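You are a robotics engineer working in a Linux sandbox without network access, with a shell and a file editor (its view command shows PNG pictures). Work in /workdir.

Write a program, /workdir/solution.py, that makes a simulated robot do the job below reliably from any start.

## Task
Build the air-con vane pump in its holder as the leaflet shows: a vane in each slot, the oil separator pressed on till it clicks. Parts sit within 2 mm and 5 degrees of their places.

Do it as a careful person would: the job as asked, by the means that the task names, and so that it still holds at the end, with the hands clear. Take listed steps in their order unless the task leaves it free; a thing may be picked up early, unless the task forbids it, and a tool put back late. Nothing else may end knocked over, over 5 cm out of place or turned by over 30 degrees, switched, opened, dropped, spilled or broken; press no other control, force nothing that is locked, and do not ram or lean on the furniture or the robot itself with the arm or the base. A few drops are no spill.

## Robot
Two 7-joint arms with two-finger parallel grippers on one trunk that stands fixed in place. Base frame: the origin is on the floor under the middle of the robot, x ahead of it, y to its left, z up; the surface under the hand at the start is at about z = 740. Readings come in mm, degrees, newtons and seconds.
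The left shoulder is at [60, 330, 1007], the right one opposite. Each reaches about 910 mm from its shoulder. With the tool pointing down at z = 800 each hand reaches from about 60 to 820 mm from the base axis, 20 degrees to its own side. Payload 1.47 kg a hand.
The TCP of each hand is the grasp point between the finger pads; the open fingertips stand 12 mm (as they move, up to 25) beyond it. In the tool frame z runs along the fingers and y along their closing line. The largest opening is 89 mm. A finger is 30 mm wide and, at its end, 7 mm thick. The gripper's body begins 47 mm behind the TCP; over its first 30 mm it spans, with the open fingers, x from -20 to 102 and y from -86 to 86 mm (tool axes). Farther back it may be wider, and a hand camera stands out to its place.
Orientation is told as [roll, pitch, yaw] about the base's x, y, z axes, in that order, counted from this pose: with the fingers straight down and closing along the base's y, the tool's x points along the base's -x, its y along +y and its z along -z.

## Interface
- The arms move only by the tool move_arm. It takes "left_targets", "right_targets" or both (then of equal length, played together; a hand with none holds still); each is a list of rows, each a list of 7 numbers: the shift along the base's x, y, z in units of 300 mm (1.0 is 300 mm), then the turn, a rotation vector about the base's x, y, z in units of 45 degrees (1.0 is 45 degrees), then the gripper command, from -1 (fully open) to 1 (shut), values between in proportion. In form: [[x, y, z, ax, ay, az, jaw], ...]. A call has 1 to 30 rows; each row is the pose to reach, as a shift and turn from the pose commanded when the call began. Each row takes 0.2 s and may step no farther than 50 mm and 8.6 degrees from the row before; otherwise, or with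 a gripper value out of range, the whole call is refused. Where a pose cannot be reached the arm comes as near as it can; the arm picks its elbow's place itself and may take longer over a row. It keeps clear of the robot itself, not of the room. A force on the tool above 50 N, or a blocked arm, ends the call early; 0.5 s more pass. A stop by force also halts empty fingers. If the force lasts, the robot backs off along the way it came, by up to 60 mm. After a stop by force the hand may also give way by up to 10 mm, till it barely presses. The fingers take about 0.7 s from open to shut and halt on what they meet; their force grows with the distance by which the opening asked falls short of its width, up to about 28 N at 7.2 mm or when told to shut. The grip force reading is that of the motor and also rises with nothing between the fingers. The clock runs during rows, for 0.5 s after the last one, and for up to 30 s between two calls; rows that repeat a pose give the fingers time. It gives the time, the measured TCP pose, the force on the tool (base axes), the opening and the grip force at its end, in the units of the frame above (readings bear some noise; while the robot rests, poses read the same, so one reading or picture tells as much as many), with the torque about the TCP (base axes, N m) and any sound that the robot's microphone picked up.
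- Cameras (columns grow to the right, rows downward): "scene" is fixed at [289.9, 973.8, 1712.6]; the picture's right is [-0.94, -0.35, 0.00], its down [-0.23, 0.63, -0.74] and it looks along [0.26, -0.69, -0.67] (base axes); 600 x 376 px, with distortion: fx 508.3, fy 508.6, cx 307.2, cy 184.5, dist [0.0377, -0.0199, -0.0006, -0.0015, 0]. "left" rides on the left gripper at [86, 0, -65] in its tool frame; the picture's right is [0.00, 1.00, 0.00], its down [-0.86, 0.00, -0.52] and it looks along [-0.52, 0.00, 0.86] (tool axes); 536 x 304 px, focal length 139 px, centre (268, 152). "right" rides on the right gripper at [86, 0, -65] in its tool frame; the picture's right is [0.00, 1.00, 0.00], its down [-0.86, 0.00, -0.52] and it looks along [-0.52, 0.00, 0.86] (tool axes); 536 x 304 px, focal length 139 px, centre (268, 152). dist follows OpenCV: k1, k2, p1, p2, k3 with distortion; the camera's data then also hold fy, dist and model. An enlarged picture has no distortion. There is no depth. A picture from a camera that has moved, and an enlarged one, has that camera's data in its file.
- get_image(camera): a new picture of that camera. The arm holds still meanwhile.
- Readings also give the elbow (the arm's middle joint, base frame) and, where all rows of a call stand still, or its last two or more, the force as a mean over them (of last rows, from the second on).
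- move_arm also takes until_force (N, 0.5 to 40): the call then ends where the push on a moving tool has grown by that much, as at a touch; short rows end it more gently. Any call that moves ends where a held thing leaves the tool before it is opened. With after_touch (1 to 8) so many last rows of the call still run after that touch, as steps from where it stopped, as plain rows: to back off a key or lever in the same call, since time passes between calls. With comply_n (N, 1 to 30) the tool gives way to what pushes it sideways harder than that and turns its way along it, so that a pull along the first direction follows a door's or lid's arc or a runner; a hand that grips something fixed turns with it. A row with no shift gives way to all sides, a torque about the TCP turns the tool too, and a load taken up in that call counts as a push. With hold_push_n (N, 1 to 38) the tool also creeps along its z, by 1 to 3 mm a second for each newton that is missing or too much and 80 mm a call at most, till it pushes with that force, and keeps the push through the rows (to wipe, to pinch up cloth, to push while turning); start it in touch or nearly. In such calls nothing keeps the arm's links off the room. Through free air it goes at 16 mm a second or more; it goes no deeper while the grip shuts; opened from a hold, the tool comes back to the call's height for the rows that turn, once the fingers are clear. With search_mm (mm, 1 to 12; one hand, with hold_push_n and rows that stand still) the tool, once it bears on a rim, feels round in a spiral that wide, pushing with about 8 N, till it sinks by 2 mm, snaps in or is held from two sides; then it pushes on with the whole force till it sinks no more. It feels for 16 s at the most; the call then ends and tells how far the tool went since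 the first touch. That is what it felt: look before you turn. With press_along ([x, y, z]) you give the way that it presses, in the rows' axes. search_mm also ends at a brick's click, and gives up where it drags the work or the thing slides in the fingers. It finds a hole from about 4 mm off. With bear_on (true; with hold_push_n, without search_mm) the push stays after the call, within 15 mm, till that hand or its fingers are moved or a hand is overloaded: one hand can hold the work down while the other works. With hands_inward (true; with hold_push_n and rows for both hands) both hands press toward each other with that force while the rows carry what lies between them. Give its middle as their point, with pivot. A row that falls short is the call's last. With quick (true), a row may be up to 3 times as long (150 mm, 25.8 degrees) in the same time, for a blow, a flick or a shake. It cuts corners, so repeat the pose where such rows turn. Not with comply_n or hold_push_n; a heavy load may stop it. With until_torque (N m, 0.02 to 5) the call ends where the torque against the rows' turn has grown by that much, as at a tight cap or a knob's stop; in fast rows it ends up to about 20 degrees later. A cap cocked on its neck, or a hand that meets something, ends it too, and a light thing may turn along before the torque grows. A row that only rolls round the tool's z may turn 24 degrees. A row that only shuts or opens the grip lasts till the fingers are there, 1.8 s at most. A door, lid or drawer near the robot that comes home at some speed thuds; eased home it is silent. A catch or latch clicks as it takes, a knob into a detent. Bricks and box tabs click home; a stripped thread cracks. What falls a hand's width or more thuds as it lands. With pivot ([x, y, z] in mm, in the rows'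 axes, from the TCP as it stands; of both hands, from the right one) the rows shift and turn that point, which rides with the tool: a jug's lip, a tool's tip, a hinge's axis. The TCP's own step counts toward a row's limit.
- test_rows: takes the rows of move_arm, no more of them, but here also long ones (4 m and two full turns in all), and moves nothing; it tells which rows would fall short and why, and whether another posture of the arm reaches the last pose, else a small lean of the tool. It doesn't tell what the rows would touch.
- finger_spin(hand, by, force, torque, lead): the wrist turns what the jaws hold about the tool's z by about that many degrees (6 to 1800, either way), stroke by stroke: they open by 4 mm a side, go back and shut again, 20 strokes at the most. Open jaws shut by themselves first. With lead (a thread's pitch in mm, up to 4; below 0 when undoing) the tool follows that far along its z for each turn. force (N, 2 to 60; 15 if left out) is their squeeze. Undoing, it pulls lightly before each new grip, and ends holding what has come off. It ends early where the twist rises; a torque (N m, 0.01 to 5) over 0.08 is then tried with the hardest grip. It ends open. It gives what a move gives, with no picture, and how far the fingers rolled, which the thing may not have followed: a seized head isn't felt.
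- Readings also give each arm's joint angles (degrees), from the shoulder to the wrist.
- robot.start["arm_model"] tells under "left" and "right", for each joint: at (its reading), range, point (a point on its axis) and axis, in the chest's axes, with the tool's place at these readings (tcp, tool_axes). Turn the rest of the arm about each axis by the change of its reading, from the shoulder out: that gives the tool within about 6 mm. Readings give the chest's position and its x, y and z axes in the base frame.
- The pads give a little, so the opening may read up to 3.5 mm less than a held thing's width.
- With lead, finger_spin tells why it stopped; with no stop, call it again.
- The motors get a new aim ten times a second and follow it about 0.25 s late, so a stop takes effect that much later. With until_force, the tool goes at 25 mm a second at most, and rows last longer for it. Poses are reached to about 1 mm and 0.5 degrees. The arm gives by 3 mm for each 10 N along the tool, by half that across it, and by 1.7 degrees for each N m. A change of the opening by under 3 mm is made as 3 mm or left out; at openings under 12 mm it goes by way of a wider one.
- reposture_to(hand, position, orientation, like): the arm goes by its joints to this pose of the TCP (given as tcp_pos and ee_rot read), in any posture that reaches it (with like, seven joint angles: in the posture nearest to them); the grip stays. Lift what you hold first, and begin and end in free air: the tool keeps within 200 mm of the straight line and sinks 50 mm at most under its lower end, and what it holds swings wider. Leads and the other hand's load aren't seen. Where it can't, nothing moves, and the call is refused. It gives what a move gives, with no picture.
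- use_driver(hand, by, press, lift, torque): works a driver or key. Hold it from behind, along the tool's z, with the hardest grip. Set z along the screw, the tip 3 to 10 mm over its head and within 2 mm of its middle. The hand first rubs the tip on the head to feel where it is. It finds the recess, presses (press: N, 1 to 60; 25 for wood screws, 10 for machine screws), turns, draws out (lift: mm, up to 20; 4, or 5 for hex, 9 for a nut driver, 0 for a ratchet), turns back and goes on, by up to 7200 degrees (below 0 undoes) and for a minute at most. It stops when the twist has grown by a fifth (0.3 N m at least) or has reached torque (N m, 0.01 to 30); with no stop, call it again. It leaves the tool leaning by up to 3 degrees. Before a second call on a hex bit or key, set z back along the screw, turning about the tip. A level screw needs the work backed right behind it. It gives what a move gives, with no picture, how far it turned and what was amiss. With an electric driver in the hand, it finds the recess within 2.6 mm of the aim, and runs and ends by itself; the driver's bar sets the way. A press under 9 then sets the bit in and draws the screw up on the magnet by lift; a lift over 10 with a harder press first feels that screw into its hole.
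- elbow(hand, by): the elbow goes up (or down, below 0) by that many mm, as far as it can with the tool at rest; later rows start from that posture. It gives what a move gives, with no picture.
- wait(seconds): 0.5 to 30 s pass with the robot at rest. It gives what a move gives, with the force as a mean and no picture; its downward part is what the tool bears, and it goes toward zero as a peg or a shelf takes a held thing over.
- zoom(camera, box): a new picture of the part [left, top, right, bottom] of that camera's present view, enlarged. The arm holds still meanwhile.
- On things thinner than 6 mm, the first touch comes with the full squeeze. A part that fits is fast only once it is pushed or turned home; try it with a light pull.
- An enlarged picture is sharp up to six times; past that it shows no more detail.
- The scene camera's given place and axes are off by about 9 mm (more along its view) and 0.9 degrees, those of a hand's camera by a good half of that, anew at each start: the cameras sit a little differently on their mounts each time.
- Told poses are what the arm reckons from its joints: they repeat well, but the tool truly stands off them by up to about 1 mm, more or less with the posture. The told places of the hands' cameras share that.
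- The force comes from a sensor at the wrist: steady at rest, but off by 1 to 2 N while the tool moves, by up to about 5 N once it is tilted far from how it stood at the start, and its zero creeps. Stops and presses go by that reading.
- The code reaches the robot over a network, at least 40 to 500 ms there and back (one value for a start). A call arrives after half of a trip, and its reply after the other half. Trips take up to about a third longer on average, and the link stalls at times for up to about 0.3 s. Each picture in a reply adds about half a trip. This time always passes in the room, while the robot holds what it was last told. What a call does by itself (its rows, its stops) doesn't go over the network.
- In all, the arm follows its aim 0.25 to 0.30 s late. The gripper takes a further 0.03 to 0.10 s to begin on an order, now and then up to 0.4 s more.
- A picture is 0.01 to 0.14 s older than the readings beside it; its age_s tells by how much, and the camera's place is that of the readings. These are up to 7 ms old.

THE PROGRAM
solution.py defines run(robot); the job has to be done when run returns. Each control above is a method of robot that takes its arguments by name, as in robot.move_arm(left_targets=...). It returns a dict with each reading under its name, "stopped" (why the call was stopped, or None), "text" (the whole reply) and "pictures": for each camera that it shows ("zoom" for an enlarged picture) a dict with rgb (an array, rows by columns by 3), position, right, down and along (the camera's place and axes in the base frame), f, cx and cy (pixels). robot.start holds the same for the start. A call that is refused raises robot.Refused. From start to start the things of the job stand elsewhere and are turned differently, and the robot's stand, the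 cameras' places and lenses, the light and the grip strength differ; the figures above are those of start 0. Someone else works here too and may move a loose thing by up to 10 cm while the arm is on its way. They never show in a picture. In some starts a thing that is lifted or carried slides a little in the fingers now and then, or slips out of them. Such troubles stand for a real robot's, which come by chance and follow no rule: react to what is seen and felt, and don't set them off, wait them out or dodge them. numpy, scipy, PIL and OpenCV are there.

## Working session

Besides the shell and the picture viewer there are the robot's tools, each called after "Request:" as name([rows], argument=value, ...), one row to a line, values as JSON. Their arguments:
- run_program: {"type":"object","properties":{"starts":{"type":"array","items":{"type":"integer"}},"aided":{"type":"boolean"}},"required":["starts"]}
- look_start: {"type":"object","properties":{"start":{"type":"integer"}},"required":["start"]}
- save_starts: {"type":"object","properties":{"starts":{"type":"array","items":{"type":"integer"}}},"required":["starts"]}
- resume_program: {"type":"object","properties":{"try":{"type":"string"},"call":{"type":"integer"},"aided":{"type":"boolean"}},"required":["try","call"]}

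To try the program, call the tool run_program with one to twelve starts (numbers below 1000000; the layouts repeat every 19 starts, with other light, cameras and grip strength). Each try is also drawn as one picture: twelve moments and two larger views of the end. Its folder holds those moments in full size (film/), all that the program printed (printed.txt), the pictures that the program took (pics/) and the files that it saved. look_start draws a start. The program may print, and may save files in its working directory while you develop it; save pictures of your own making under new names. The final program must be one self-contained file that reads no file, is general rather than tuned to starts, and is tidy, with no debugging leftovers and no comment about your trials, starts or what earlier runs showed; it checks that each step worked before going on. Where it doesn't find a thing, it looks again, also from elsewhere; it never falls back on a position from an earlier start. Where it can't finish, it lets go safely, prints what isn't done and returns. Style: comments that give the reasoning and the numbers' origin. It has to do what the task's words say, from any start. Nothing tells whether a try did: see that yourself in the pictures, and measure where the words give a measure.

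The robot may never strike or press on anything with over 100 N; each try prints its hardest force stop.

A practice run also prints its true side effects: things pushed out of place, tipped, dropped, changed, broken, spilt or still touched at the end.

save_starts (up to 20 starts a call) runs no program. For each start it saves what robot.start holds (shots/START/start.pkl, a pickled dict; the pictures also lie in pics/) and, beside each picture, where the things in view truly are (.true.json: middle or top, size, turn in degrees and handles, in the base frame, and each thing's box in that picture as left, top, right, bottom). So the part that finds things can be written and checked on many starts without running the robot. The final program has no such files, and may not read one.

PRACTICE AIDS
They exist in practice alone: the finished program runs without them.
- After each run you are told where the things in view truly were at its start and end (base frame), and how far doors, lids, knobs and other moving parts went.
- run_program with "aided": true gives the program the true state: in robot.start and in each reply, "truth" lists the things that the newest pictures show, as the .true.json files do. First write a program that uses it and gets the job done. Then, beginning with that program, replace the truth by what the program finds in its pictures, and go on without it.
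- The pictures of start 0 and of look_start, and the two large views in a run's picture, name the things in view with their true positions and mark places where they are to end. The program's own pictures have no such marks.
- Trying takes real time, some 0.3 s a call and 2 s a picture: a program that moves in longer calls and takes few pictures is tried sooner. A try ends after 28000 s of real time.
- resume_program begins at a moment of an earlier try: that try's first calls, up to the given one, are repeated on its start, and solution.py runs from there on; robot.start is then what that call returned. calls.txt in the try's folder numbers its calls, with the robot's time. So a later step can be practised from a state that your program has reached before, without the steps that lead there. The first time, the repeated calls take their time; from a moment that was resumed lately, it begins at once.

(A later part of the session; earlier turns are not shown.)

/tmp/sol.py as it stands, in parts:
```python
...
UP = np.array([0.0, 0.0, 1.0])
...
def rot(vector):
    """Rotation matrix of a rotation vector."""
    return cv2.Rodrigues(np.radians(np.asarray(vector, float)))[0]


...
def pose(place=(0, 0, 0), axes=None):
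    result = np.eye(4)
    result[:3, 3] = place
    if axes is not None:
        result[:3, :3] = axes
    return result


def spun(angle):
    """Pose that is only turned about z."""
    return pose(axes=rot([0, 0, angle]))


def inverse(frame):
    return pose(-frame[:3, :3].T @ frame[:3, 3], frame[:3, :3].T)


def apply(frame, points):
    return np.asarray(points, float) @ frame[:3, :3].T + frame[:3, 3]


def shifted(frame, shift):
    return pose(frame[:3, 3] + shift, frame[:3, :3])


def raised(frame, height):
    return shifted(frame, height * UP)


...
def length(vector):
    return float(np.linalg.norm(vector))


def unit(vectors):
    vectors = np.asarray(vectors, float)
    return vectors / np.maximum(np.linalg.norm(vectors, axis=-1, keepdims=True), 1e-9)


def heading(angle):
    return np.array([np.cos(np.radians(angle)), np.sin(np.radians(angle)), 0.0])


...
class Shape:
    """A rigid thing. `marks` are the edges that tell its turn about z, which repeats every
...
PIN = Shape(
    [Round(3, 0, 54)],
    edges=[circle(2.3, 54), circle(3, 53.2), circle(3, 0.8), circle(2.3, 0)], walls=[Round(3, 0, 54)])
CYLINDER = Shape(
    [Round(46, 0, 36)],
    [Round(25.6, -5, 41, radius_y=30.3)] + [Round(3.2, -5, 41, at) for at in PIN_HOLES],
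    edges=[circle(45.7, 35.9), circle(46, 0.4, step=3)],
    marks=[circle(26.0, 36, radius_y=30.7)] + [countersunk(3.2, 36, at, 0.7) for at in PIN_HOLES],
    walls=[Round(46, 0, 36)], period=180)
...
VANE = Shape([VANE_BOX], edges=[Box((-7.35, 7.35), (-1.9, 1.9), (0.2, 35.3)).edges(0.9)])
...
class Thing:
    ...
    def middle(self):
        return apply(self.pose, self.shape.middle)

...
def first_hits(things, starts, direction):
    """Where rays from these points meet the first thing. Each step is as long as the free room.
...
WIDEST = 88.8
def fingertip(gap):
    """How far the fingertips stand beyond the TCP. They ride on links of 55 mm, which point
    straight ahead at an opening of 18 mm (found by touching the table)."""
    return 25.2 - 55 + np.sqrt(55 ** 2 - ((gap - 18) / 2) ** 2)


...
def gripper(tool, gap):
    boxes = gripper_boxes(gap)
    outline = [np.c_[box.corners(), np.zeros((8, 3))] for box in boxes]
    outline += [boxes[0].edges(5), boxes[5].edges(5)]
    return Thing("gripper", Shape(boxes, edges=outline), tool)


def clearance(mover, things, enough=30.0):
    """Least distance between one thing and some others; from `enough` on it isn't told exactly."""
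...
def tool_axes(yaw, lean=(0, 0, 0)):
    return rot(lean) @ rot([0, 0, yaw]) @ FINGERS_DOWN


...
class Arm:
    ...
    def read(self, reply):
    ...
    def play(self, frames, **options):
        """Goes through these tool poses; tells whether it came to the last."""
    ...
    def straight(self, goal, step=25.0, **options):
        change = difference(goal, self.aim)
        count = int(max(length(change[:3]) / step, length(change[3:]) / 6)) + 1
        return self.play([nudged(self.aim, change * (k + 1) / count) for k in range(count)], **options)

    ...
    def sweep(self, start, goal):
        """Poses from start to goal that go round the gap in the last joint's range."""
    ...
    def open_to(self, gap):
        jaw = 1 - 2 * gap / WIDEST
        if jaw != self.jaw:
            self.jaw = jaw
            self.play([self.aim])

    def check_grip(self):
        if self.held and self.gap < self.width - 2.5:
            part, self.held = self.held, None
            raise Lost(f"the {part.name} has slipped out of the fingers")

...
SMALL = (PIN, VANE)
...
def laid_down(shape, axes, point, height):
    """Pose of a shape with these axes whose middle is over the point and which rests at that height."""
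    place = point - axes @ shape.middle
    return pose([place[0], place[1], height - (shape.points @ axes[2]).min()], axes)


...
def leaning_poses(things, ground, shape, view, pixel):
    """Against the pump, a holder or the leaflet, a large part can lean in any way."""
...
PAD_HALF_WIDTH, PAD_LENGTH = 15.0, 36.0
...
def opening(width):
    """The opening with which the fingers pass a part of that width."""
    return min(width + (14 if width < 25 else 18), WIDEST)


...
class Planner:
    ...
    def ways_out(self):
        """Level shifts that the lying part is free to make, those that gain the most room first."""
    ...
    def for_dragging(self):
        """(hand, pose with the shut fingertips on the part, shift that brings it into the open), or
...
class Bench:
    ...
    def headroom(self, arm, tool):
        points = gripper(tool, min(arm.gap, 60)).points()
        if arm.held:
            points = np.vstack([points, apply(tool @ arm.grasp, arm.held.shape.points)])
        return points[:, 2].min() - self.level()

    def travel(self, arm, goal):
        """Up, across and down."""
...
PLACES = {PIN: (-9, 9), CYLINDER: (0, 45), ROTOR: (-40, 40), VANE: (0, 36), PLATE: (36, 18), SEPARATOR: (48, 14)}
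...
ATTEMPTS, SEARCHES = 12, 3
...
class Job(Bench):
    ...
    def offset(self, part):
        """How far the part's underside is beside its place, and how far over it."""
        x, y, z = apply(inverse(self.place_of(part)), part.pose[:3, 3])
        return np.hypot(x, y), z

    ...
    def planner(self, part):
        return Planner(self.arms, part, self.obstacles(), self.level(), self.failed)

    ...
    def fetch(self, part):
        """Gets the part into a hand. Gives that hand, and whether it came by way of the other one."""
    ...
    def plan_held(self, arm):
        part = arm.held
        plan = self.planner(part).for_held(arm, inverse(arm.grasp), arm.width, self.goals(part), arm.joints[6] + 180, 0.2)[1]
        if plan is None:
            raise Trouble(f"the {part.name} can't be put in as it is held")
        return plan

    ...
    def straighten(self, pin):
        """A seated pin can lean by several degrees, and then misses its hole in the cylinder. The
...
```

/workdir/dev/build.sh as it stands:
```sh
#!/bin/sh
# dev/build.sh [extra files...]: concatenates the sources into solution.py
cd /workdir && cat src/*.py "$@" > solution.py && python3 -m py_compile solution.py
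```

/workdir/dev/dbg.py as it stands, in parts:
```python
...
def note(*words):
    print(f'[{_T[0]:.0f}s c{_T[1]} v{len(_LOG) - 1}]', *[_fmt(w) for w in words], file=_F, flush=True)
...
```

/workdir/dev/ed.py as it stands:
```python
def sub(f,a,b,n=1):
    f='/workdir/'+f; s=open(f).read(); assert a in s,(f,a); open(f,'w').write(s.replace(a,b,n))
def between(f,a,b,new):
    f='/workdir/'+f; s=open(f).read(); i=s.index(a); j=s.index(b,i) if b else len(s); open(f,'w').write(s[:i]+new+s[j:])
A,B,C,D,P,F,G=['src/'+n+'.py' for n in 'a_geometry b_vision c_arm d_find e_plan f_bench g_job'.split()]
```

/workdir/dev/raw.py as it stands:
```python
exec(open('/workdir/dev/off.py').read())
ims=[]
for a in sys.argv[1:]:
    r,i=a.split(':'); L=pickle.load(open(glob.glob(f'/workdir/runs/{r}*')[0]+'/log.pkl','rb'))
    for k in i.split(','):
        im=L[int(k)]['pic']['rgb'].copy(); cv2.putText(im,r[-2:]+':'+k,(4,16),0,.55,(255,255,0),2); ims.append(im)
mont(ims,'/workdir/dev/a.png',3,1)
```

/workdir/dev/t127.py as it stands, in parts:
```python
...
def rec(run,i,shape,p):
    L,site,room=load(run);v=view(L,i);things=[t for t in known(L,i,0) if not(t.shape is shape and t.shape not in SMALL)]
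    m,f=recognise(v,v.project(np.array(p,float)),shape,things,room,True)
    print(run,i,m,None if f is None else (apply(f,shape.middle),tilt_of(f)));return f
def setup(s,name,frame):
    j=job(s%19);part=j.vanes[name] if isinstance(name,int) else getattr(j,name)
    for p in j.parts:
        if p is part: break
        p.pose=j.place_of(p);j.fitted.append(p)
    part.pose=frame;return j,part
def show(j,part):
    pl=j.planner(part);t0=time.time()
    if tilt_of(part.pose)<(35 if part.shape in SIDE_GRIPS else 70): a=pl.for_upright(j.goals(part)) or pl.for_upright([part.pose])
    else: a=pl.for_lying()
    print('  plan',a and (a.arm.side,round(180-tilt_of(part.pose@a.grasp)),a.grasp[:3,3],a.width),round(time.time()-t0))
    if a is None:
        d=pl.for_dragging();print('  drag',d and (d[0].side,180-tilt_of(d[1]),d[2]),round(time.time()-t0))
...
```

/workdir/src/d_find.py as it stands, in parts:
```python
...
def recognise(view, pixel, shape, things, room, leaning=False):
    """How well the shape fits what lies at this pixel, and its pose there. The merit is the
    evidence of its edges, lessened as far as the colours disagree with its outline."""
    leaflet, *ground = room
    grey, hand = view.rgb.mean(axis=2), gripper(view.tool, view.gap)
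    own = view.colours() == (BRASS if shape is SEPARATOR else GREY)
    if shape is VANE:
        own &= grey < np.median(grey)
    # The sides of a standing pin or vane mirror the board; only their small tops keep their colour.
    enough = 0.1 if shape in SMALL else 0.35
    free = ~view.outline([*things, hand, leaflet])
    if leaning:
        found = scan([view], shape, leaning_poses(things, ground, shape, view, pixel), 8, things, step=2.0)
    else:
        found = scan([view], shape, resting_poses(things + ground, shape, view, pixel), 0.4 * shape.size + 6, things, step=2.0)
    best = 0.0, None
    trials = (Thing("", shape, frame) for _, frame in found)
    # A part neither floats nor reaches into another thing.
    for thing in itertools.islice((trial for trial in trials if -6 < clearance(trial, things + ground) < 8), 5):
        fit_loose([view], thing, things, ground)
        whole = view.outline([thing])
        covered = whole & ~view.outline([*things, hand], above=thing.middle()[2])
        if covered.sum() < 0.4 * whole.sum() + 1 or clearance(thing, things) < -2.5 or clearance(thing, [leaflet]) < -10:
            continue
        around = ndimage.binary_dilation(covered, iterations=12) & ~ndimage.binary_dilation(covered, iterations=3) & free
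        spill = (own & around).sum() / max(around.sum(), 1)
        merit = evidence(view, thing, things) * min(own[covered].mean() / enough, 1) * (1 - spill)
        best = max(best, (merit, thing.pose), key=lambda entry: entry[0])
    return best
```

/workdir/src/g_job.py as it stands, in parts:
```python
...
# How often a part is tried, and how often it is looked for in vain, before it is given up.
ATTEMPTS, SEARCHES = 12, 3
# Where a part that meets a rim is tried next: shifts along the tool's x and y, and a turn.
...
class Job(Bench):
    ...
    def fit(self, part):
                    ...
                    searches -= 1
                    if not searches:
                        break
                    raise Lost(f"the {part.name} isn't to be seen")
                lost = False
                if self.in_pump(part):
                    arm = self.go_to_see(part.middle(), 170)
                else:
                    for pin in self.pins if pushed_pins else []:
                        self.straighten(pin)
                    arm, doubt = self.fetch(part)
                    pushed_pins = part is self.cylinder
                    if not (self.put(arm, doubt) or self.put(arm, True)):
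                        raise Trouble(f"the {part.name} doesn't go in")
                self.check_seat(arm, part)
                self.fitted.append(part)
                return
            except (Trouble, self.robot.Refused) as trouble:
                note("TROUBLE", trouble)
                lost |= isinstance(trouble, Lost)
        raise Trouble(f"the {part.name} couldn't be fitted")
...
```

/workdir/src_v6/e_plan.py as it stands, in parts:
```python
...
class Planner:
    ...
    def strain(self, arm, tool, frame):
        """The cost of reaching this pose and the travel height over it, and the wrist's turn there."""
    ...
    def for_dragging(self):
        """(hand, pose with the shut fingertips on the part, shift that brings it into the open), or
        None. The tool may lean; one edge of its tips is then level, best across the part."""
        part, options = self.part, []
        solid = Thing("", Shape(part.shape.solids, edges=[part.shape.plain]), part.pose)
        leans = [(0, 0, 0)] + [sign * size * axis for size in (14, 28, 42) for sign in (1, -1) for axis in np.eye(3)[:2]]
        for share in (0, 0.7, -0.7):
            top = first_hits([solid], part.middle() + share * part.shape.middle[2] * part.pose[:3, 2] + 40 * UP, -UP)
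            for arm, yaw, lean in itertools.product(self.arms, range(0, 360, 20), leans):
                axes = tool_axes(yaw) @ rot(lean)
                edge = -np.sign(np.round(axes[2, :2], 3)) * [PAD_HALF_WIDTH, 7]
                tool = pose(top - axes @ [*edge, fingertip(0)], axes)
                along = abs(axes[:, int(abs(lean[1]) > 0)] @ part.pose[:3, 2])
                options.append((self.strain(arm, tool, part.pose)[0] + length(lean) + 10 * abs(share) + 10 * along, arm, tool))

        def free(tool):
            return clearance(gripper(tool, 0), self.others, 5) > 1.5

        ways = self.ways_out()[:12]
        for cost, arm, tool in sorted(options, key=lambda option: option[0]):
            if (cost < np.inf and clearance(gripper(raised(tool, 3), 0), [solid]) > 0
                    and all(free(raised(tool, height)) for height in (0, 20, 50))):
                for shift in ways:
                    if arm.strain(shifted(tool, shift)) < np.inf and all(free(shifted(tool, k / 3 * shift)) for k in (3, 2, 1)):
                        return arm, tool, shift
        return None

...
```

```bash
cd /workdir && cat > /tmp/e5.py <<'EOF'
exec(open('/workdir/dev/ed.py').read())
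sub(P,"for size in (14, 28, 42) for sign","for size in (2, 14, 28, 42) for sign")
sub(P,'''        None. The tool may lean; one edge of its tips is then level, best across the part."""''','''        None. The tool may lean; it then touches with one level edge of its tips, best across the part."""''')
sub(P,"+ length(lean) + 10 * abs(share)","+ length(lean) + 8 * any(lean) + 10 * abs(share)")
sub(G,"ATTEMPTS, SEARCHES = 12, 3","ATTEMPTS, SEARCHES = 20, 3")
sub(G,'''                    for pin in self.pins if pushed_pins else []:
                        self.straighten(pin)
                    arm, doubt = self.fetch(part)
                    pushed_pins = part is self.cylinder
''','''                    # A cylinder that didn't go on may have pushed the pins aside. They are set upright
                    # again once it is out of the fingers' way.
                    if pushed_pins and self.offset(part)[0] > 130:
                        for pin in self.pins:
                            self.straighten(pin)
                        pushed_pins = False
                    arm, doubt = self.fetch(part)
                    pushed_pins = part is self.cylinder
''')
sub(D,'''    leaflet, *ground = room
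''','''    leaflet, *ground = room
    # A pin gives way to a large part, and may stand in its bore.
    firm = [thing for thing in things if shape in SMALL or thing.shape is not PIN]
''')
sub(D,"leaning_poses(things, ground, shape, view, pixel), 8,","leaning_poses(firm, ground, shape, view, pixel), 8,")
sub(D,"-6 < clearance(trial, things + ground) < 8","-6 < clearance(trial, firm + ground) < 8")
sub(D,"or clearance(thing, things) < -2.5","or clearance(thing, firm) < -2.5")
EOF
python3 /tmp/e5.py
cat > dev/t130.py <<'EOF'
exec(open("/workdir/dev/t127.py").read().rsplit("if __name__",1)[0])
f=rec('030_start129',45,CYLINDER,(574.9,16,780));show(*setup(129,'cylinder',f))
rec('030_start129',46,CYLINDER,(647,-10,802))
rec('030_start129',48,CYLINDER,(573,25,780))
show(*setup(130,4,laid_down(VANE,rot([0,0,-36+90])@rot([90,0,0]),np.array([635.9,56.66,753.9]),752)))
show(*setup(130,4,laid_down(VANE,rot([0,0,-36])@rot([90,0,0]),np.array([635.9,56.66,753.9]),752)))
show(*setup(131,1,pose([588.19,33.27,751.84])@spun(136.4)))
show(*setup(122,4,pose([648,-120,752])@spun(147)))
EOF
python3 dev/t130.py; grep "measure vane 5" runs/030_start130/log.txt | tail -2
```

```text
030_start129 45 0.8611643018059534 (array([595.46,   1.93, 808.01]), 34.814405217522506)
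  plan ('right', 35, array([-14.74,  31.96,  38.17]), np.float64(21.902415044421634)) 0
030_start129 46 0.3628232446437252 (array([606.37,   5.2 , 816.08]), 19.902712514888464)
030_start129 48 0.3845569611954394 (array([575.4 ,  34.5 , 800.71]), 61.453207992098214)
  plan None 5
  drag None 20
  plan None 6
  drag None 22
  plan None 3
  drag ('left', 1.9999999999999432, array([ 11.11, -63.03,   0.  ])) 10
  plan None 3
  drag ('right', 1.9999999999999432, array([ -9.72, -55.15,   0.  ])) 10
[1892s c886 v149] measure vane 5 [625.48  41.16 753.89] [ 34.27 106.94 106.94] 0.70
[1924s c891 v150] measure vane 5 [624.78  42.75 753.88] [ 34.92 106.45 106.45] 0.89
```

```bash
cd /workdir && cat > /tmp/e6.py <<'EOF'
exec(open('/workdir/dev/ed.py').read())
sub(P,"        leans = [(0, 0, 0)] + [sign * size * axis for size in (2, 14, 28, 42) for sign in (1, -1) for axis in np.eye(3)[:2]]\n",
"""        angles = (0, 2, -2, 14, -14, 28, -28, 42, -42)
        leans = [(roll, tilt, 0) for roll in angles for tilt in angles if abs(roll) + abs(tilt) <= 42]
""")
sub(P,"it then touches with one level edge of its tips, best across the part.","it then touches with one edge of its tips, best across the part, or\n        at worst with a corner.")
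between(P,"                along = abs(axes[:, int(","\n        def free(tool)",'''                along = abs(axes[:, int(edge[0] != 0)] @ part.pose[:3, 2])
                cost = length(lean) + 8 * edge.any() + 25 * edge.all() + 10 * abs(share) + 10 * along
                options.append((cost + self.strain(arm, tool, part.pose)[0], arm, tool))
''')
sub(P,"axes = tool_axes(yaw) @ rot(lean)\n                edge","axes = tool_axes(yaw) @ rot(lean)\n                edge")
EOF
python3 /tmp/e6.py; sed -n '/def for_dragging/,/return None/p' src/e_plan.py
cat > dev/t130.py <<'EOF'
exec(open("/workdir/dev/t127.py").read().rsplit("if __name__",1)[0])
show(*setup(130,4,pose([624.78,42.75,753.88],rot([34.92,106.45,106.45]))))
show(*setup(131,1,pose([588.19,33.27,751.84])@spun(136.4)))
EOF
python3 dev/t130.py; (python3 dev/drops.py vane 1 40 > /tmp/d1.txt 2>&1 &); timeout 500 python3 dev/drops.py pin 2 40; cat /tmp/d1.txt
```

```text
    def for_dragging(self):
        """(hand, pose with the shut fingertips on the part, shift that brings it into the open), or
        None. The tool may lean; it then touches with one edge of its tips, best across the part, or
        at worst with a corner."""
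        part, options = self.part, []
        solid = Thing("", Shape(part.shape.solids, edges=[part.shape.plain]), part.pose)
        angles = (0, 2, -2, 14, -14, 28, -28, 42, -42)
        leans = [(roll, tilt, 0) for roll in angles for tilt in angles if abs(roll) + abs(tilt) <= 42]
        for share in (0, 0.7, -0.7):
            top = first_hits([solid], part.middle() + share * part.shape.middle[2] * part.pose[:3, 2] + 40 * UP, -UP)
            for arm, yaw, lean in itertools.product(self.arms, range(0, 360, 20), leans):
                axes = tool_axes(yaw) @ rot(lean)
                edge = -np.sign(np.round(axes[2, :2], 3)) * [PAD_HALF_WIDTH, 7]
                tool = pose(top - axes @ [*edge, fingertip(0)], axes)
                along = abs(axes[:, int(edge[0] != 0)] @ part.pose[:3, 2])
                cost = length(lean) + 8 * edge.any() + 25 * edge.all() + 10 * abs(share) + 10 * along
                options.append((cost + self.strain(arm, tool, part.pose)[0], arm, tool))

        def free(tool):
            return clearance(gripper(tool, 0), self.others, 5) > 1.5

        ways = self.ways_out()[:12]
        for cost, arm, tool in sorted(options, key=lambda option: option[0]):
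            if (cost < np.inf and clearance(gripper(raised(tool, 3), 0), [solid]) > 0
                    and all(free(raised(tool, height)) for height in (0, 20, 50))):
                for shift in ways:
                    if arm.strain(shifted(tool, shift)) < np.inf and all(free(shifted(tool, k / 3 * shift)) for k in (3, 2, 1)):
                        return arm, tool, shift
        return None
  plan None 6
  drag None 40
  plan None 3
  drag ('left', 1.9999999999999432, array([ 11.11, -63.03,   0.  ])) 11
NONE 15 dowel pin 1 (90, 0, 0) [-22.  43. -43.] 172 drag ('left', 2, [-72.0, 0.0]) 8s then 6
NONE 18 dowel pin 1 (90, 0, 0) [ -9. 101. -43.] -36 drag ('left', 28, [-43.0, -36.0]) 18s then 6
NONE 14 dowel pin 1 (90, 0, 0) [  3.  50. -43.] 156 drag ('left', 2, [49.0, 41.0]) 9s then 6
NONE 8 dowel pin 1 (90, 0, 0) [-25.  36. -43.] 32 drag None 24s then None
NONE 10 dowel pin 1 (90, 0, 0) [-21.  43. -43.] 40 drag ('left', 2, [-72.0, 0.0]) 9s then 6
NONE 12 dowel pin 2 (90, 0, 0) [-10.  37. -43.] -5 drag None 25s then None
NONE 0 dowel pin 2 (90, 0, 0) [-107.  100.  -43.] 58 drag ('left', 0, [-13.0, -71.0]) 9s then 6
pin 40 none 7 hard 2 by ends 5 142s
NONE 8 vane 3 (90, 0, 0) [-26. -40. -44.] -17 drag None 30s then None
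NONE 7 vane 2 (90, 0, 0) [-36. -54. -44.] -62 drag ('right', 28, [-60.0, -22.0]) 15s then 15
NONE 6 vane 3 (90, 0, 0) [ -5. -70. -44.] 153 drag ('left', 2, [8.0, -47.0]) 11s then 15
NONE 8 vane 3 (90, 0, 0) [ -13. -101.  -44.] 49 drag ('right', 0, [8.0, -14.0]) 7s then 15
NONE 13 vane 2 (90, 0, 0) [ -7. -61. -44.] -152 drag ('left', 28, [10.0, -55.0]) 14s then 15
NONE 18 vane 1 (90, 0, 0) [-27. -67. -44.] -109 drag ('right', 2, [55.0, -46.0]) 8s then 15
```

```bash
cd /workdir && cat /tmp/d1.txt | tail -4; cat > /tmp/e7.py <<'EOF'
exec(open('/workdir/dev/ed.py').read())
sub(P,'''        for share in (0, 0.7, -0.7):
            top = first_hits([solid], part.middle() + share * part.shape.middle[2] * part.pose[:3, 2] + 40 * UP, -UP)
''','''        spots = [[0, 0, 0], [0, 0, 0.7], [0, 0, -0.7]] + [[0.7, 0, 0], [-0.7, 0, 0]] * (part.shape is VANE)
        for spot in spots:
            point = apply(part.pose, part.shape.middle + spot * np.ptp(part.shape.points, axis=0) / 2)
            top = first_hits([solid], point + 40 * UP, -UP)
''')
sub(P,"10 * abs(share) + 10 * along","10 * length(spot) + 10 * along")
EOF
python3 /tmp/e7.py; python3 dev/t130.py
```

```text
NONE 6 vane 3 (90, 0, 0) [ -5. -70. -44.] 153 drag ('left', 2, [8.0, -47.0]) 11s then 15
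NONE 8 vane 3 (90, 0, 0) [ -13. -101.  -44.] 49 drag ('right', 0, [8.0, -14.0]) 7s then 15
NONE 13 vane 2 (90, 0, 0) [ -7. -61. -44.] -152 drag ('left', 28, [10.0, -55.0]) 14s then 15
NONE 18 vane 1 (90, 0, 0) [-27. -67. -44.] -109 drag ('right', 2, [55.0, -46.0]) 8s then 15
  plan None 6
  drag None 59
  plan None 3
  drag ('left', 1.9999999999999432, array([ 11.11, -63.03,   0.  ])) 12
```

```bash
cd /workdir && cat > dev/t131.py <<'EOF'
exec(open("/workdir/dev/t127.py").read().rsplit("if __name__",1)[0])
j,part=setup(130,4,pose([624.78,42.75,753.88],rot([34.92,106.45,106.45])))
pl=j.planner(part);print([w[:2].round().tolist() for w in pl.ways_out()[:12]])
top=part.middle()+5*heading(-41)+2*UP
res=[]
for arm,yaw,roll,tilt in itertools.product(j.arms,range(0,360,10),(0,2,-2,8,-8,14,-14,20,-20,28,-28,42,-42),(0,2,-2,8,-8,14,-14,20,-20,28,-28)):
    axes=tool_axes(yaw)@rot([roll,tilt,0]);edge=-np.sign(np.round(axes[2,:2],3))*[15,7];tool=pose(top-axes@[*edge,fingertip(0)],axes)
    c=arm.strain(tool)
    if c<np.inf: res.append((round(clearance(gripper(tool,0),pl.others,5),1),round(pl.strain(arm,tool,part.pose)[0],1),arm.side,yaw,roll,tilt))
print(len(res),sorted(res)[::-1][:10])
EOF
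python3 dev/t131.py
```

```text
[[68.0, -25.0], [72.0, 0.0], [60.0, -22.0], [49.0, -41.0], [43.0, -36.0], [55.0, -46.0], [64.0, 0.0], [53.0, -19.0], [68.0, 25.0], [37.0, -31.0], [56.0, 0.0], [45.0, -16.0]]
6160 [(np.float64(3.9), 10.9, 'right', 50, -42, -20), (np.float64(3.9), 10.3, 'right', 230, 42, 20), (np.float64(1.3), 14.6, 'right', 240, 42, 28), (np.float64(0.2), 7.7, 'right', 250, 28, 28), (np.float64(0.0), 2.0, 'right', 190, 28, 2), (np.float64(-0.5), 2.0, 'right', 240, 28, 28), (np.float64(-0.5), 2.0, 'right', 60, -28, -28), (np.float64(-0.8), inf, 'left', 180, 28, 2), (np.float64(-0.8), inf, 'left', 0, -28, -2), (np.float64(-0.8), 1.6, 'right', 180, 28, 2)]
```

```bash
cd /workdir && cat > /tmp/e8.py <<'EOF'
exec(open('/workdir/dev/ed.py').read())
between(P,"    def for_dragging(self):","        def free(tool):",'''    def for_dragging(self):
        """(hand, pose with the shut fingertips on the part, shift that brings it into the open), or
        None. The tool may lean; it then touches with one level edge of its tips, best across the part."""
        part, options = self.part, []
        solid = Thing("", Shape(part.shape.solids, edges=[part.shape.plain]), part.pose)
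        leans = [(0, 0, 0)] + [sign * size * axis for size in (2, 14, 28, 42) for sign in (1, -1) for axis in np.eye(3)[:2]]
        for share in (0, 0.7, -0.7):
            top = first_hits([solid], part.middle() + share * part.shape.middle[2] * part.pose[:3, 2] + 40 * UP, -UP)
            for arm, yaw, lean in itertools.product(self.arms, range(0, 360, 20), leans):
                axes = tool_axes(yaw) @ rot(lean)
                edge = -np.sign(np.round(axes[2, :2], 3)) * [PAD_HALF_WIDTH, 7]
                tool = pose(top - axes @ [*edge, fingertip(0)], axes)
                along = abs(axes[:, int(edge[0] != 0)] @ part.pose[:3, 2])
                cost = length(lean) + 8 * edge.any() + 10 * abs(share) + 10 * along
                options.append((cost + self.strain(arm, tool, part.pose)[0], arm, tool))

''')
EOF
python3 /tmp/e8.py && python3 dev/t130.py
cat > dev/stress2.py <<'EOF'


# ======== stress harness: drops parts early in the carry (never in the final program) ========
_S = {}
_put = Job.put
def _sput(self, arm, doubt):
    if not _S:
        rng = np.random.default_rng(int(self.robot.start['pictures']['scene']['rgb'].sum()) % 100000)
        _S.update(rng=rng, drop={self.pins[rng.integers(2)], *rng.choice(self.vanes, 3, replace=False),
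                                 *rng.choice([self.cylinder, self.rotor, self.plate, self.separator], 2, replace=False)})
    part, rng = arm.held, _S['rng']
    if part in _S['drop']:
        _S['drop'].discard(part)
        plan = self.plan_held(arm)
        hover = raised(plan.goal, PLACES[part.shape][1] + 29) @ plan.grasp
        start = raised(arm.aim, max(-self.headroom(arm, arm.aim), 0))
        rise = start[2, 3] - arm.aim[2, 3]
        far = rng.uniform(0.3 * rise, rise + min(110, 0.55 * length((hover[:3, 3] - start[:3, 3])[:2])))
        if far < rise:
            arm.straight(raised(arm.aim, far)); onward = UP
        else:
            onward = unit((hover[:3, 3] - start[:3, 3]) * [1, 1, 0])
            way = arm.sweep(start, hover)
            tool = min(way, key=lambda t: abs(length((t[:3, 3] - start[:3, 3])[:2]) - (far - rise) + 15))
            self.travel(arm, raised(tool, max(-self.headroom(arm, tool), 0)))
        note("DROP", part.name, far - rise, apply(inverse(self.site), part.pose[:3, 3]))
        arm.jaw = 1 - 2 * min(arm.width + 8, WIDEST) / WIDEST
        arm.play([shifted(arm.aim, k * 12 * onward) for k in range(0, 4)])
        arm.open_to(opening(arm.width)); arm.open_to(0)
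        arm.check_grip()
    return _put(self, arm, doubt)
Job.put = _sput
EOF
dev/build.sh dev/dbg.py dev/stress2.py && echo built
```

```text
  plan None 6
  drag None 22
  plan None 3
  drag ('left', 1.9999999999999432, array([ 11.11, -63.03,   0.  ])) 10
built
```

Request:
run_program(starts=[139,140,141,143,144,145,146,147,148])

```text
start 139: the program ran to its end; ended at 1580 s after 717 calls; force stops 0; side effects: none; picture: runs/031_start139/film.png
truly, at the start (base frame, mm): dowel pin middle [527.0, 205.0, 779.0], turned -90.0 degrees; dowel pin middle [582.0, 205.0, 779.0], turned -90.0 degrees; oval-bore cylinder middle [496.0, 299.0, 770.0], turned -49.0 degrees; slotted rotor middle [709.0, 284.0, 799.0], turned -107.0 degrees; sliding vane middle [547.0, -10.0, 770.0], turned -90.0 degrees; sliding vane middle [547.0, -48.0, 770.0], turned -90.0 degrees; sliding vane middle [547.0, -86.0, 770.0], turned -90.0 degrees; sliding vane middle [547.0, -124.0, 770.0], turned -90.0 degrees; sliding vane middle [547.0, -162.0, 770.0], turned -90.0 degrees; compressor rear plate middle [637.0, -110.0, 765.0], turned -36.0 degrees; oil separator middle [722.0, 169.0, 770.0], turned 50.0 degrees; compressor front head middle [597.0, 90.0, 776.0], turned -90.0 degrees; red work board middle [627.0, 90.0, 766.0], turned -90.0 degrees
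truly, at the end (base frame, mm): oval-bore cylinder middle [597.0, 91.0, 816.0], turned -90.0 degrees; slotted rotor middle [597.0, 91.0, 805.0], turned -163.0 degrees; sliding vane middle [613.0, 85.0, 816.0], turned 161.0 degrees; sliding vane middle [607.0, 104.0, 816.0], turned -127.0 degrees; sliding vane middle [587.0, 104.0, 816.0], turned -54.0 degrees; sliding vane middle [551.0, -82.0, 769.0], turned -169.0 degrees; sliding vane middle [547.0, -162.0, 770.0], turned -90.0 degrees; compressor rear plate middle [637.0, -110.0, 765.0], turned -36.0 degrees; oil separator middle [722.0, 169.0, 770.0], turned 50.0 degrees; yellow patch lead middle [555.0, 840.0, 742.0]
Stopped: the vane 4 couldn't be fitted.
Not fitted: vane 4, vane 5, rear plate, oil separator.

start 140: the program ran to its end; ended at 1237 s after 748 calls; force stops 0; side effects: none; picture: runs/031_start140/film.png
truly, at the start (base frame, mm): dowel pin middle [527.0, 55.0, 779.0], turned -90.0 degrees; dowel pin middle [582.0, 55.0, 779.0], turned -90.0 degrees; oval-bore cylinder middle [547.0, 187.0, 770.0], turned -144.0 degrees; slotted rotor middle [613.0, -179.0, 799.0], turned 48.0 degrees; sliding vane middle [547.0, -160.0, 770.0], turned -90.0 degrees; sliding vane middle [547.0, -198.0, 770.0], turned -90.0 degrees; sliding vane middle [547.0, -236.0, 770.0], turned -90.0 degrees; sliding vane middle [547.0, -274.0, 770.0], turned -90.0 degrees; sliding vane middle [547.0, -312.0, 770.0], turned -90.0 degrees; compressor rear plate middle [588.0, -397.0, 753.0], turned -133.0 degrees; oil separator middle [715.0, -216.0, 770.0], turned -88.0 degrees; compressor front head middle [597.0, -60.0, 776.0], turned -90.0 degrees; red work board middle [627.0, -60.0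, 766.0], turned -90.0 degrees
truly, at the end (base frame, mm): dowel pin middle [635.0, -61.0, 816.0], turned -141.0 degrees; oval-bore cylinder middle [597.0, -60.0, 816.0], turned -92.0 degrees; slotted rotor middle [597.0, -60.0, 805.0], turned 52.0 degrees; sliding vane middle [609.0, -45.0, 816.0], turned -128.0 degrees; sliding vane middle [588.0, -45.0, 816.0], turned -56.0 degrees; sliding vane middle [581.0, -64.0, 816.0], turned 16.0 degrees; sliding vane middle [596.0, -77.0, 816.0], turned -92.0 degrees; sliding vane middle [614.0, -66.0, 816.0], turned -20.0 degrees; compressor rear plate middle [597.0, -60.0, 847.0], turned -92.0 degrees; oil separator middle [597.0, -60.0, 864.0], turned -60.0 degrees; yellow patch lead middle [555.0, 690.0, 742.0]; yellow banana plug middle [688.0, 664.0, 746.0], turned 90.0 degrees; yellow banana plug middle [688.0, 716.0, 746.0], turned 90.0 degrees
The pump is built.

start 141: the program ran to its end; ended at 1822 s after 916 calls; force stops 0; side effects: none; picture: runs/031_start141/film.png
truly, at the start (base frame, mm): dowel pin middle [577.0, 55.0, 779.0], turned -90.0 degrees; dowel pin middle [632.0, 55.0, 779.0], turned -90.0 degrees; oval-bore cylinder middle [636.0, 175.0, 770.0], turned 45.0 degrees; slotted rotor middle [538.0, -10.0, 799.0], turned -175.0 degrees; sliding vane middle [597.0, -160.0, 770.0], turned -90.0 degrees; sliding vane middle [597.0, -198.0, 770.0], turned -90.0 degrees; sliding vane middle [597.0, -236.0, 770.0], turned -90.0 degrees; sliding vane middle [597.0, -274.0, 770.0], turned -90.0 degrees; sliding vane middle [597.0, -312.0, 770.0], turned -90.0 degrees; compressor rear plate middle [722.0, -185.0, 765.0], turned -90.0 degrees; oil separator middle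 [699.0, -311.0, 770.0], turned -61.0 degrees; yellow patch lead middle [605.0, 690.0, 742.0]
truly, at the end (base frame, mm): dowel pin middle [609.0, -61.0, 816.0], turned 170.0 degrees; dowel pin middle [685.0, -59.0, 816.0], turned -104.0 degrees; oval-bore cylinder middle [647.0, -60.0, 816.0], turned 91.0 degrees; slotted rotor middle [647.0, -60.0, 805.0], turned -160.0 degrees; sliding vane middle [636.0, -46.0, 816.0], turned -53.0 degrees; sliding vane middle [631.0, -65.0, 816.0], turned -160.0 degrees; sliding vane middle [647.0, -77.0, 816.0], turned -88.0 degrees; compressor rear plate middle [647.0, -60.0, 847.0], turned -89.0 degrees; oil separator middle [647.0, -60.0, 864.0], turned -23.0 degrees; yellow patch lead middle [605.0, 690.0, 742.0]; yellow banana plug middle [738.0, 664.0, 746.0], turned 90.0 degrees
The pump is built.

start 143: the program ran to its end; ended at 2023 s after 1131 calls; force stops 0; side effects: none; picture: runs/031_start143/film.png
truly, at the start (base frame, mm): dowel pin middle [577.0, 155.0, 779.0], turned -90.0 degrees; dowel pin middle [632.0, 155.0, 779.0], turned -90.0 degrees; oval-bore cylinder middle [563.0, 290.0, 770.0], turned 121.0 degrees; slotted rotor middle [667.0, -112.0, 799.0], turned -18.0 degrees; sliding vane middle [597.0, -60.0, 770.0], turned -90.0 degrees; sliding vane middle [597.0, -98.0, 770.0], turned -90.0 degrees; sliding vane middle [597.0, -136.0, 770.0], turned -90.0 degrees; sliding vane middle [597.0, -174.0, 770.0], turned -90.0 degrees; sliding vane middle [597.0, -212.0, 770.0], turned -90.0 degrees; compressor rear plate middle [773.0, -129.0, 765.0], turned 76.0 degrees; oil separator middle [742.0, -228.0, 770.0], turned -132.0 degrees; compressor front head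 middle [647.0, 40.0, 776.0], turned -90.0 degrees; red work board middle [677.0, 40.0, 766.0], turned -90.0 degrees
truly, at the end (base frame, mm): dowel pin middle [609.0, 41.0, 816.0], turned -131.0 degrees; dowel pin middle [685.0, 40.0, 816.0], turned -107.0 degrees; oval-bore cylinder middle [647.0, 41.0, 816.0], turned 89.0 degrees; slotted rotor middle [647.0, 41.0, 805.0], turned 123.0 degrees; sliding vane middle [630.0, 36.0, 816.0], turned 15.0 degrees; sliding vane middle [647.0, 21.0, 816.0], turned -92.0 degrees; sliding vane middle [664.0, 34.0, 816.0], turned -21.0 degrees; sliding vane middle [659.0, 55.0, 816.0], turned -128.0 degrees; sliding vane middle [637.0, 56.0, 816.0], turned -56.0 degrees; compressor rear plate middle [647.0, 41.0, 847.0], turned 89.0 degrees; oil separator middle [647.0, 41.0, 864.0], turned -133.0 degrees; yellow patch lead middle [606.0, 790.0, 742.0]
The pump is built.

start 144: the program ran to its end; ended at 2061 s after 990 calls; force stops 0; side effects: none; picture: runs/031_start144/film.png
truly, at the start (base frame, mm): dowel pin middle [577.0, 155.0, 779.0], turned -90.0 degrees; dowel pin middle [632.0, 155.0, 779.0], turned -90.0 degrees; oval-bore cylinder middle [536.0, 260.0, 770.0], turned 117.0 degrees; slotted rotor middle [790.0, 264.0, 799.0], turned 145.0 degrees; sliding vane middle [597.0, -60.0, 770.0], turned -90.0 degrees; sliding vane middle [597.0, -98.0, 770.0], turned -90.0 degrees; sliding vane middle [597.0, -136.0, 770.0], turned -90.0 degrees; sliding vane middle [597.0, -174.0, 770.0], turned -90.0 degrees; sliding vane middle [597.0, -212.0, 770.0], turned -90.0 degrees; compressor rear plate middle [678.0, -246.0, 763.0], turned -123.0 degrees; oil separator middle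 [541.0, 44.0, 770.0], turned 111.0 degrees; compressor front head middle [647.0, 40.0, 776.0], turned -90.0 degrees; red work board middle [677.0, 40.0, 766.0], turned -90.0 degrees
truly, at the end (base frame, mm): dowel pin middle [685.0, 40.0, 816.0], turned -107.0 degrees; oval-bore cylinder middle [647.0, 41.0, 816.0], turned 89.0 degrees; slotted rotor middle [647.0, 40.0, 805.0], turned 124.0 degrees; sliding vane middle [664.0, 34.0, 816.0], turned -19.0 degrees; sliding vane middle [657.0, 54.0, 816.0], turned -129.0 degrees; sliding vane middle [637.0, 54.0, 816.0], turned -56.0 degrees; sliding vane middle [597.0, -160.0, 769.0], turned -137.0 degrees; sliding vane middle [597.0, -212.0, 770.0], turned -90.0 degrees; compressor rear plate middle [678.0, -247.0, 763.0], turned -123.0 degrees; oil separator middle [541.0, 44.0, 770.0], turned 111.0 degrees; yellow patch lead middle [606.0, 790.0, 742.0]
Stopped: the vane 4 couldn't be fitted.
Not fitted: vane 4, vane 5, rear plate, oil separator.

start 145: the program ran to its end; ended at 1395 s after 841 calls; force stops 0; side effects: none; picture: runs/031_start145/film.png
truly, at the start (base frame, mm): dowel pin middle [527.0, 155.0, 779.0], turned -90.0 degrees; dowel pin middle [582.0, 155.0, 779.0], turned -90.0 degrees; oval-bore cylinder middle [461.0, 64.0, 767.0], turned -60.0 degrees; slotted rotor middle [733.0, 204.0, 799.0], turned -131.0 degrees; sliding vane middle [547.0, -60.0, 770.0], turned -90.0 degrees; sliding vane middle [547.0, -98.0, 770.0], turned -90.0 degrees; sliding vane middle [547.0, -136.0, 770.0], turned -90.0 degrees; sliding vane middle [547.0, -174.0, 770.0], turned -90.0 degrees; sliding vane middle [547.0, -212.0, 770.0], turned -90.0 degrees; compressor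 rear plate middle [472.0, -130.0, 764.0], turned 17.0 degrees; oil separator middle [647.0, 138.0, 770.0], turned 167.0 degrees; compressor front head middle [597.0, 40.0, 776.0], turned -90.0 degrees; red work board middle [627.0, 40.0, 766.0], turned -90.0 degrees
truly, at the end (base frame, mm): dowel pin middle [636.0, 40.0, 816.0], turned -77.0 degrees; oval-bore cylinder middle [598.0, 40.0, 816.0], turned -91.0 degrees; slotted rotor middle [598.0, 40.0, 805.0], turned -164.0 degrees; compressor rear plate middle [598.0, 40.0, 847.0], turned 89.0 degrees; oil separator middle [598.0, 40.0, 864.0], turned -177.0 degrees; yellow patch lead middle [555.0, 790.0, 742.0]; yellow banana plug middle [688.0, 764.0, 746.0], turned 90.0 degrees
The pump is built.

start 146: the program ran to its end; ended at 1783 s after 954 calls; force stops 0; side effects: vp separator is still touched; picture: runs/031_start146/film.png
truly, at the start (base frame, mm): dowel pin middle [527.0, 205.0, 779.0], turned -90.0 degrees; dowel pin middle [582.0, 205.0, 779.0], turned -90.0 degrees; oval-bore cylinder middle [459.0, 308.0, 767.0], turned 160.0 degrees; slotted rotor middle [687.0, 137.0, 799.0], turned 75.0 degrees; sliding vane middle [547.0, -10.0, 770.0], turned -90.0 degrees; sliding vane middle [547.0, -48.0, 770.0], turned -90.0 degrees; sliding vane middle [547.0, -86.0, 770.0], turned -90.0 degrees; sliding vane middle [547.0, -124.0, 770.0], turned -90.0 degrees; sliding vane middle [547.0, -162.0, 770.0], turned -90.0 degrees; compressor rear plate middle [633.0, -141.0, 765.0], turned -97.0 degrees; oil separator middle [400.0, -103.0, 758.0], turned -58.0 degrees; compressor front head middle [597.0, 90.0, 776.0], turned -90.0 degrees; red work board middle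 [627.0, 90.0, 766.0], turned -90.0 degrees
truly, at the end (base frame, mm): dowel pin middle [560.0, 90.0, 816.0], turned -91.0 degrees; dowel pin middle [636.0, 91.0, 816.0], turned -94.0 degrees; oval-bore cylinder middle [598.0, 90.0, 816.0], turned 90.0 degrees; slotted rotor middle [598.0, 90.0, 805.0], turned 53.0 degrees; compressor rear plate middle [598.0, 90.0, 847.0], turned -90.0 degrees; oil separator middle [183.0, 290.0, 742.0], turned -169.0 degrees; yellow patch lead middle [555.0, 840.0, 742.0]
Stopped: the oil separator couldn't be fitted.
Not fitted: oil separator.

start 147: the program ran to its end; ended at 1684 s after 917 calls; force stops 0; side effects: none; picture: runs/031_start147/film.png
truly, at the start (base frame, mm): oval-bore cylinder middle [695.0, 228.0, 770.0], turned 104.0 degrees; slotted rotor middle [734.0, 94.0, 799.0], turned 125.0 degrees; sliding vane middle [547.0, -110.0, 770.0], turned -90.0 degrees; sliding vane middle [547.0, -148.0, 770.0], turned -90.0 degrees; sliding vane middle [547.0, -186.0, 770.0], turned -90.0 degrees; sliding vane middle [547.0, -224.0, 770.0], turned -90.0 degrees; sliding vane middle [547.0, -262.0, 770.0], turned -90.0 degrees; compressor rear plate middle [459.0, -247.0, 762.0], turned 166.0 degrees; oil separator middle [442.0, -107.0, 758.0], turned -175.0 degrees; compressor front head middle [597.0, -10.0, 776.0], turned -90.0 degrees; red work board middle [627.0, -10.0, 766.0], turned -90.0 degrees
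truly, at the end (base frame, mm): dowel pin middle [560.0, -13.0, 816.0], turned -157.0 degrees; dowel pin middle [636.0, -8.0, 816.0], turned -101.0 degrees; oval-bore cylinder middle [598.0, -11.0, 816.0], turned 94.0 degrees; slotted rotor middle [598.0, -11.0, 805.0], turned -86.0 degrees; sliding vane middle [599.0, -28.0, 816.0], turned -87.0 degrees; sliding vane middle [614.0, -15.0, 816.0], turned -14.0 degrees; sliding vane middle [607.0, 4.0, 816.0], turned -123.0 degrees; sliding vane middle [586.0, 4.0, 816.0], turned -50.0 degrees; sliding vane middle [581.0, -17.0, 816.0], turned -159.0 degrees; compressor rear plate middle [598.0, -11.0, 847.0], turned 94.0 degrees; oil separator middle [598.0, -11.0, 864.0], turned 159.0 degrees; yellow patch lead middle [555.0, 740.0, 742.0]; yellow banana plug middle [688.0, 714.0, 746.0], turned 90.0 degrees; yellow banana plug middle [688.0, 766.0, 746.0], turned 90.0 degrees
The pump is built.

start 148: the program ran to its end; ended at 1617 s after 961 calls; force stops 0; side effects: none; picture: runs/031_start148/film.png
truly, at the start (base frame, mm): dowel pin middle [577.0, 105.0, 779.0], turned -90.0 degrees; dowel pin middle [632.0, 105.0, 779.0], turned -90.0 degrees; oval-bore cylinder middle [492.0, 170.0, 765.0], turned -14.0 degrees; slotted rotor middle [773.0, -143.0, 799.0], turned -107.0 degrees; sliding vane middle [597.0, -110.0, 770.0], turned -90.0 degrees; sliding vane middle [597.0, -148.0, 770.0], turned -90.0 degrees; sliding vane middle [597.0, -186.0, 770.0], turned -90.0 degrees; sliding vane middle [597.0, -224.0, 770.0], turned -90.0 degrees; sliding vane middle [597.0, -262.0, 770.0], turned -90.0 degrees; compressor rear plate middle [733.0, -303.0, 762.0], turned 26.0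 degrees; oil separator middle [480.0, -179.0, 758.0], turned -18.0 degrees; compressor front head middle [647.0, -10.0, 776.0], turned -90.0 degrees; red work board middle [677.0, -10.0, 766.0], turned -90.0 degrees
truly, at the end (base frame, mm): dowel pin middle [609.0, -9.0, 816.0], turned -107.0 degrees; dowel pin middle [685.0, -11.0, 816.0], turned -76.0 degrees; oval-bore cylinder middle [647.0, -10.0, 816.0], turned -91.0 degrees; sliding vane middle [658.0, 4.0, 816.0], turned -128.0 degrees; sliding vane middle [637.0, 6.0, 816.0], turned -56.0 degrees; sliding vane middle [631.0, -14.0, 816.0], turned 16.0 degrees; sliding vane middle [646.0, -27.0, 816.0], turned -92.0 degrees; sliding vane middle [663.0, -16.0, 816.0], turned -21.0 degrees; compressor rear plate middle [647.0, -10.0, 847.0], turned 89.0 degrees; oil separator middle [647.0, -10.0, 864.0], turned -12.0 degrees; yellow patch lead middle [605.0, 740.0, 742.0]; yellow banana plug middle [738.0, 714.0, 746.0], turned 90.0 degrees
The pump is built.
```

```bash
cd /workdir && for s in 139 144; do echo == $s; awk '/DROP vane 4/{f=1} f' runs/031_start$s/log.txt | cut -c1-150 | head -14; done; for s in 139 141 143 144 146 147 148; do echo $s $(grep -o "TROUBLE.*" runs/031_start$s/log.txt | grep -v slipped | sed 's/TROUBLE the //' | sort | uniq -c | tr '\n' ';'); done
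```

```text
== 139
[1068s c544 v81] DROP vane 4 30.87 [ -46.12 -198.92   68.17]
[1070s c545 v81]    # move_arm heard: thud
[1072s c547 v81] TROUBLE the vane 4 has slipped out of the fingers
[1083s c552 v82] measure vane 4 [ 547.75 -123.81  752.1 ] [-0.09  0.01 90.03] 0.24
[1095s c560 v85] patch [618.86  44.48 780.  ] 1 False
[1100s c562 v86] patch [599.28  39.76 780.  ] 1 False
[1129s c576 v90] patch [548.46 -67.84 780.  ] 1 (0.24 [545.5  -78.77 769.45] 90.00 ['vane 4'])
[1134s c578 v91] patch [591.11  40.52 780.  ] 1 (0.06 [571.43  45.33 790.72] 90.00 ['vane 4'])
[1153s c587 v94] patch [896.54 311.67 780.  ] 1 (0.11 [909.09 305.38 748.04] 88.50 ['vane 4'])
[1157s c589 v95] patch [666.28 371.93 780.  ] 1 False
[1171s c595 v97] patch [ 713.38 -190.66  780.  ] 1 False
[1176s c597 v98] patch [ 530.47 -191.07  780.  ] 1 False
[1182s c599 v99] patch [ 634.82 -192.06  780.  ] 1 False
[1187s c601 v100] patch [ 583.97 -190.51  780.  ] 1 False
== 144
[1395s c724 v104] DROP vane 4 -12.92 [ -49.9  -214.58   54.12]
[1397s c725 v104]    # move_arm heard: thud
[1399s c727 v104] TROUBLE the vane 4 has slipped out of the fingers
[1408s c732 v105] measure vane 4 [ 597.35 -172.96  752.5 ] [-0.04  0.02 90.18] 0.17
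[1452s c757 v112] patch [ 850.35 -168.19  780.  ] 1 (0.08 [ 850.77 -169.59  757.96] 0.00 ['vane 4'])
[1456s c759 v113] patch [ 818.31 -206.51  780.  ] 1 False
[1465s c764 v115] patch [725.29 321.12 780.  ] 1 False
[1478s c770 v117] patch [ 779.91 -237.11  780.  ] 1 False
[1483s c772 v118] patch [ 575.  -237.9  780. ] 1 False
[1488s c774 v119] patch [ 734.81 -237.24  780.  ] 1 (0.10 [ 730.8  -236.03  781.16] 0.00 ['vane 4'])
[1505s c782 v121] patch [509.19 173.11 780.  ] 1 (0.06 [528.78 174.33 759.85] 90.00 ['oil separator'])
[1516s c784 v122] patch [510.15  11.67 780.  ] 1 False
[1526s c789 v124] patch [701.84 328.21 780.  ] 1 False
[1531s c791 v125] patch [662.37 328.21 780.  ] 1 False
139 1 TROUBLE no hand can take the vane 1 as it lies; 18 TROUBLE no hand can take the vane 4 as it lies; 1 vane 4 isn't to be seen;
141 3 vane 1 has moved; 1 vane 1 isn't where it was; 1 vane 5 isn't where it was;
143 1 fingers didn't shut on the rotor; 1 vane 3 can't change hands as it is held;
144 1 TROUBLE no hand can take the vane 2 as it lies; 1 cylinder has slid down in the fingers; 1 vane 1 has moved; 2 vane 2 has moved; 1 vane 2 has shifted in the fingers; 2 vane 4 isn't to be seen;
146 1 TROUBLE no hand can take the vane 2 as it lies; 2 oil separator isn't to be seen;
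147 1 TROUBLE no hand can take the vane 5 as it lies; 1 fingers didn't shut on the rotor;
148 1 vane 3 can't change hands as it is held;
```

```bash
cd /workdir && grep -n "measure vane 4\|patch.*vane 4" runs/031_start139/log.txt | grep -v "(0.[0-3]" | cut -c1-150 | head -6; python3 dev/raw.py 031_start139:82,83,90 031_start144:105,106,107
```

```text
190:[1051s c533 v81] measure vane 4 [ 548.12 -123.5   752.06] [-0.66 -0.72 90.08] 0.87
196:[1083s c552 v82] measure vane 4 [ 547.75 -123.81  752.1 ] [-0.09  0.01 90.03] 0.24
210:[1260s c625 v108] patch [614.85  91.25 838.56] 16 (0.58 [566.53  83.34 852.08] 0.00 ['vane 4'])
211:[1296s c628 v109] measure vane 4 [568.64  84.12 834.33] [ -0.    -0.   138.51] 0.26
213:[1308s c633 v110] measure vane 4 [ 547.62 -123.69  752.12] [ 0.03 -0.06 89.93] 0.23
214:[1328s c645 v114] patch [776.03 209.67 780.  ] 1 (0.52 [805.44 217.34 742.01] 90.00 ['vane 4'])
```

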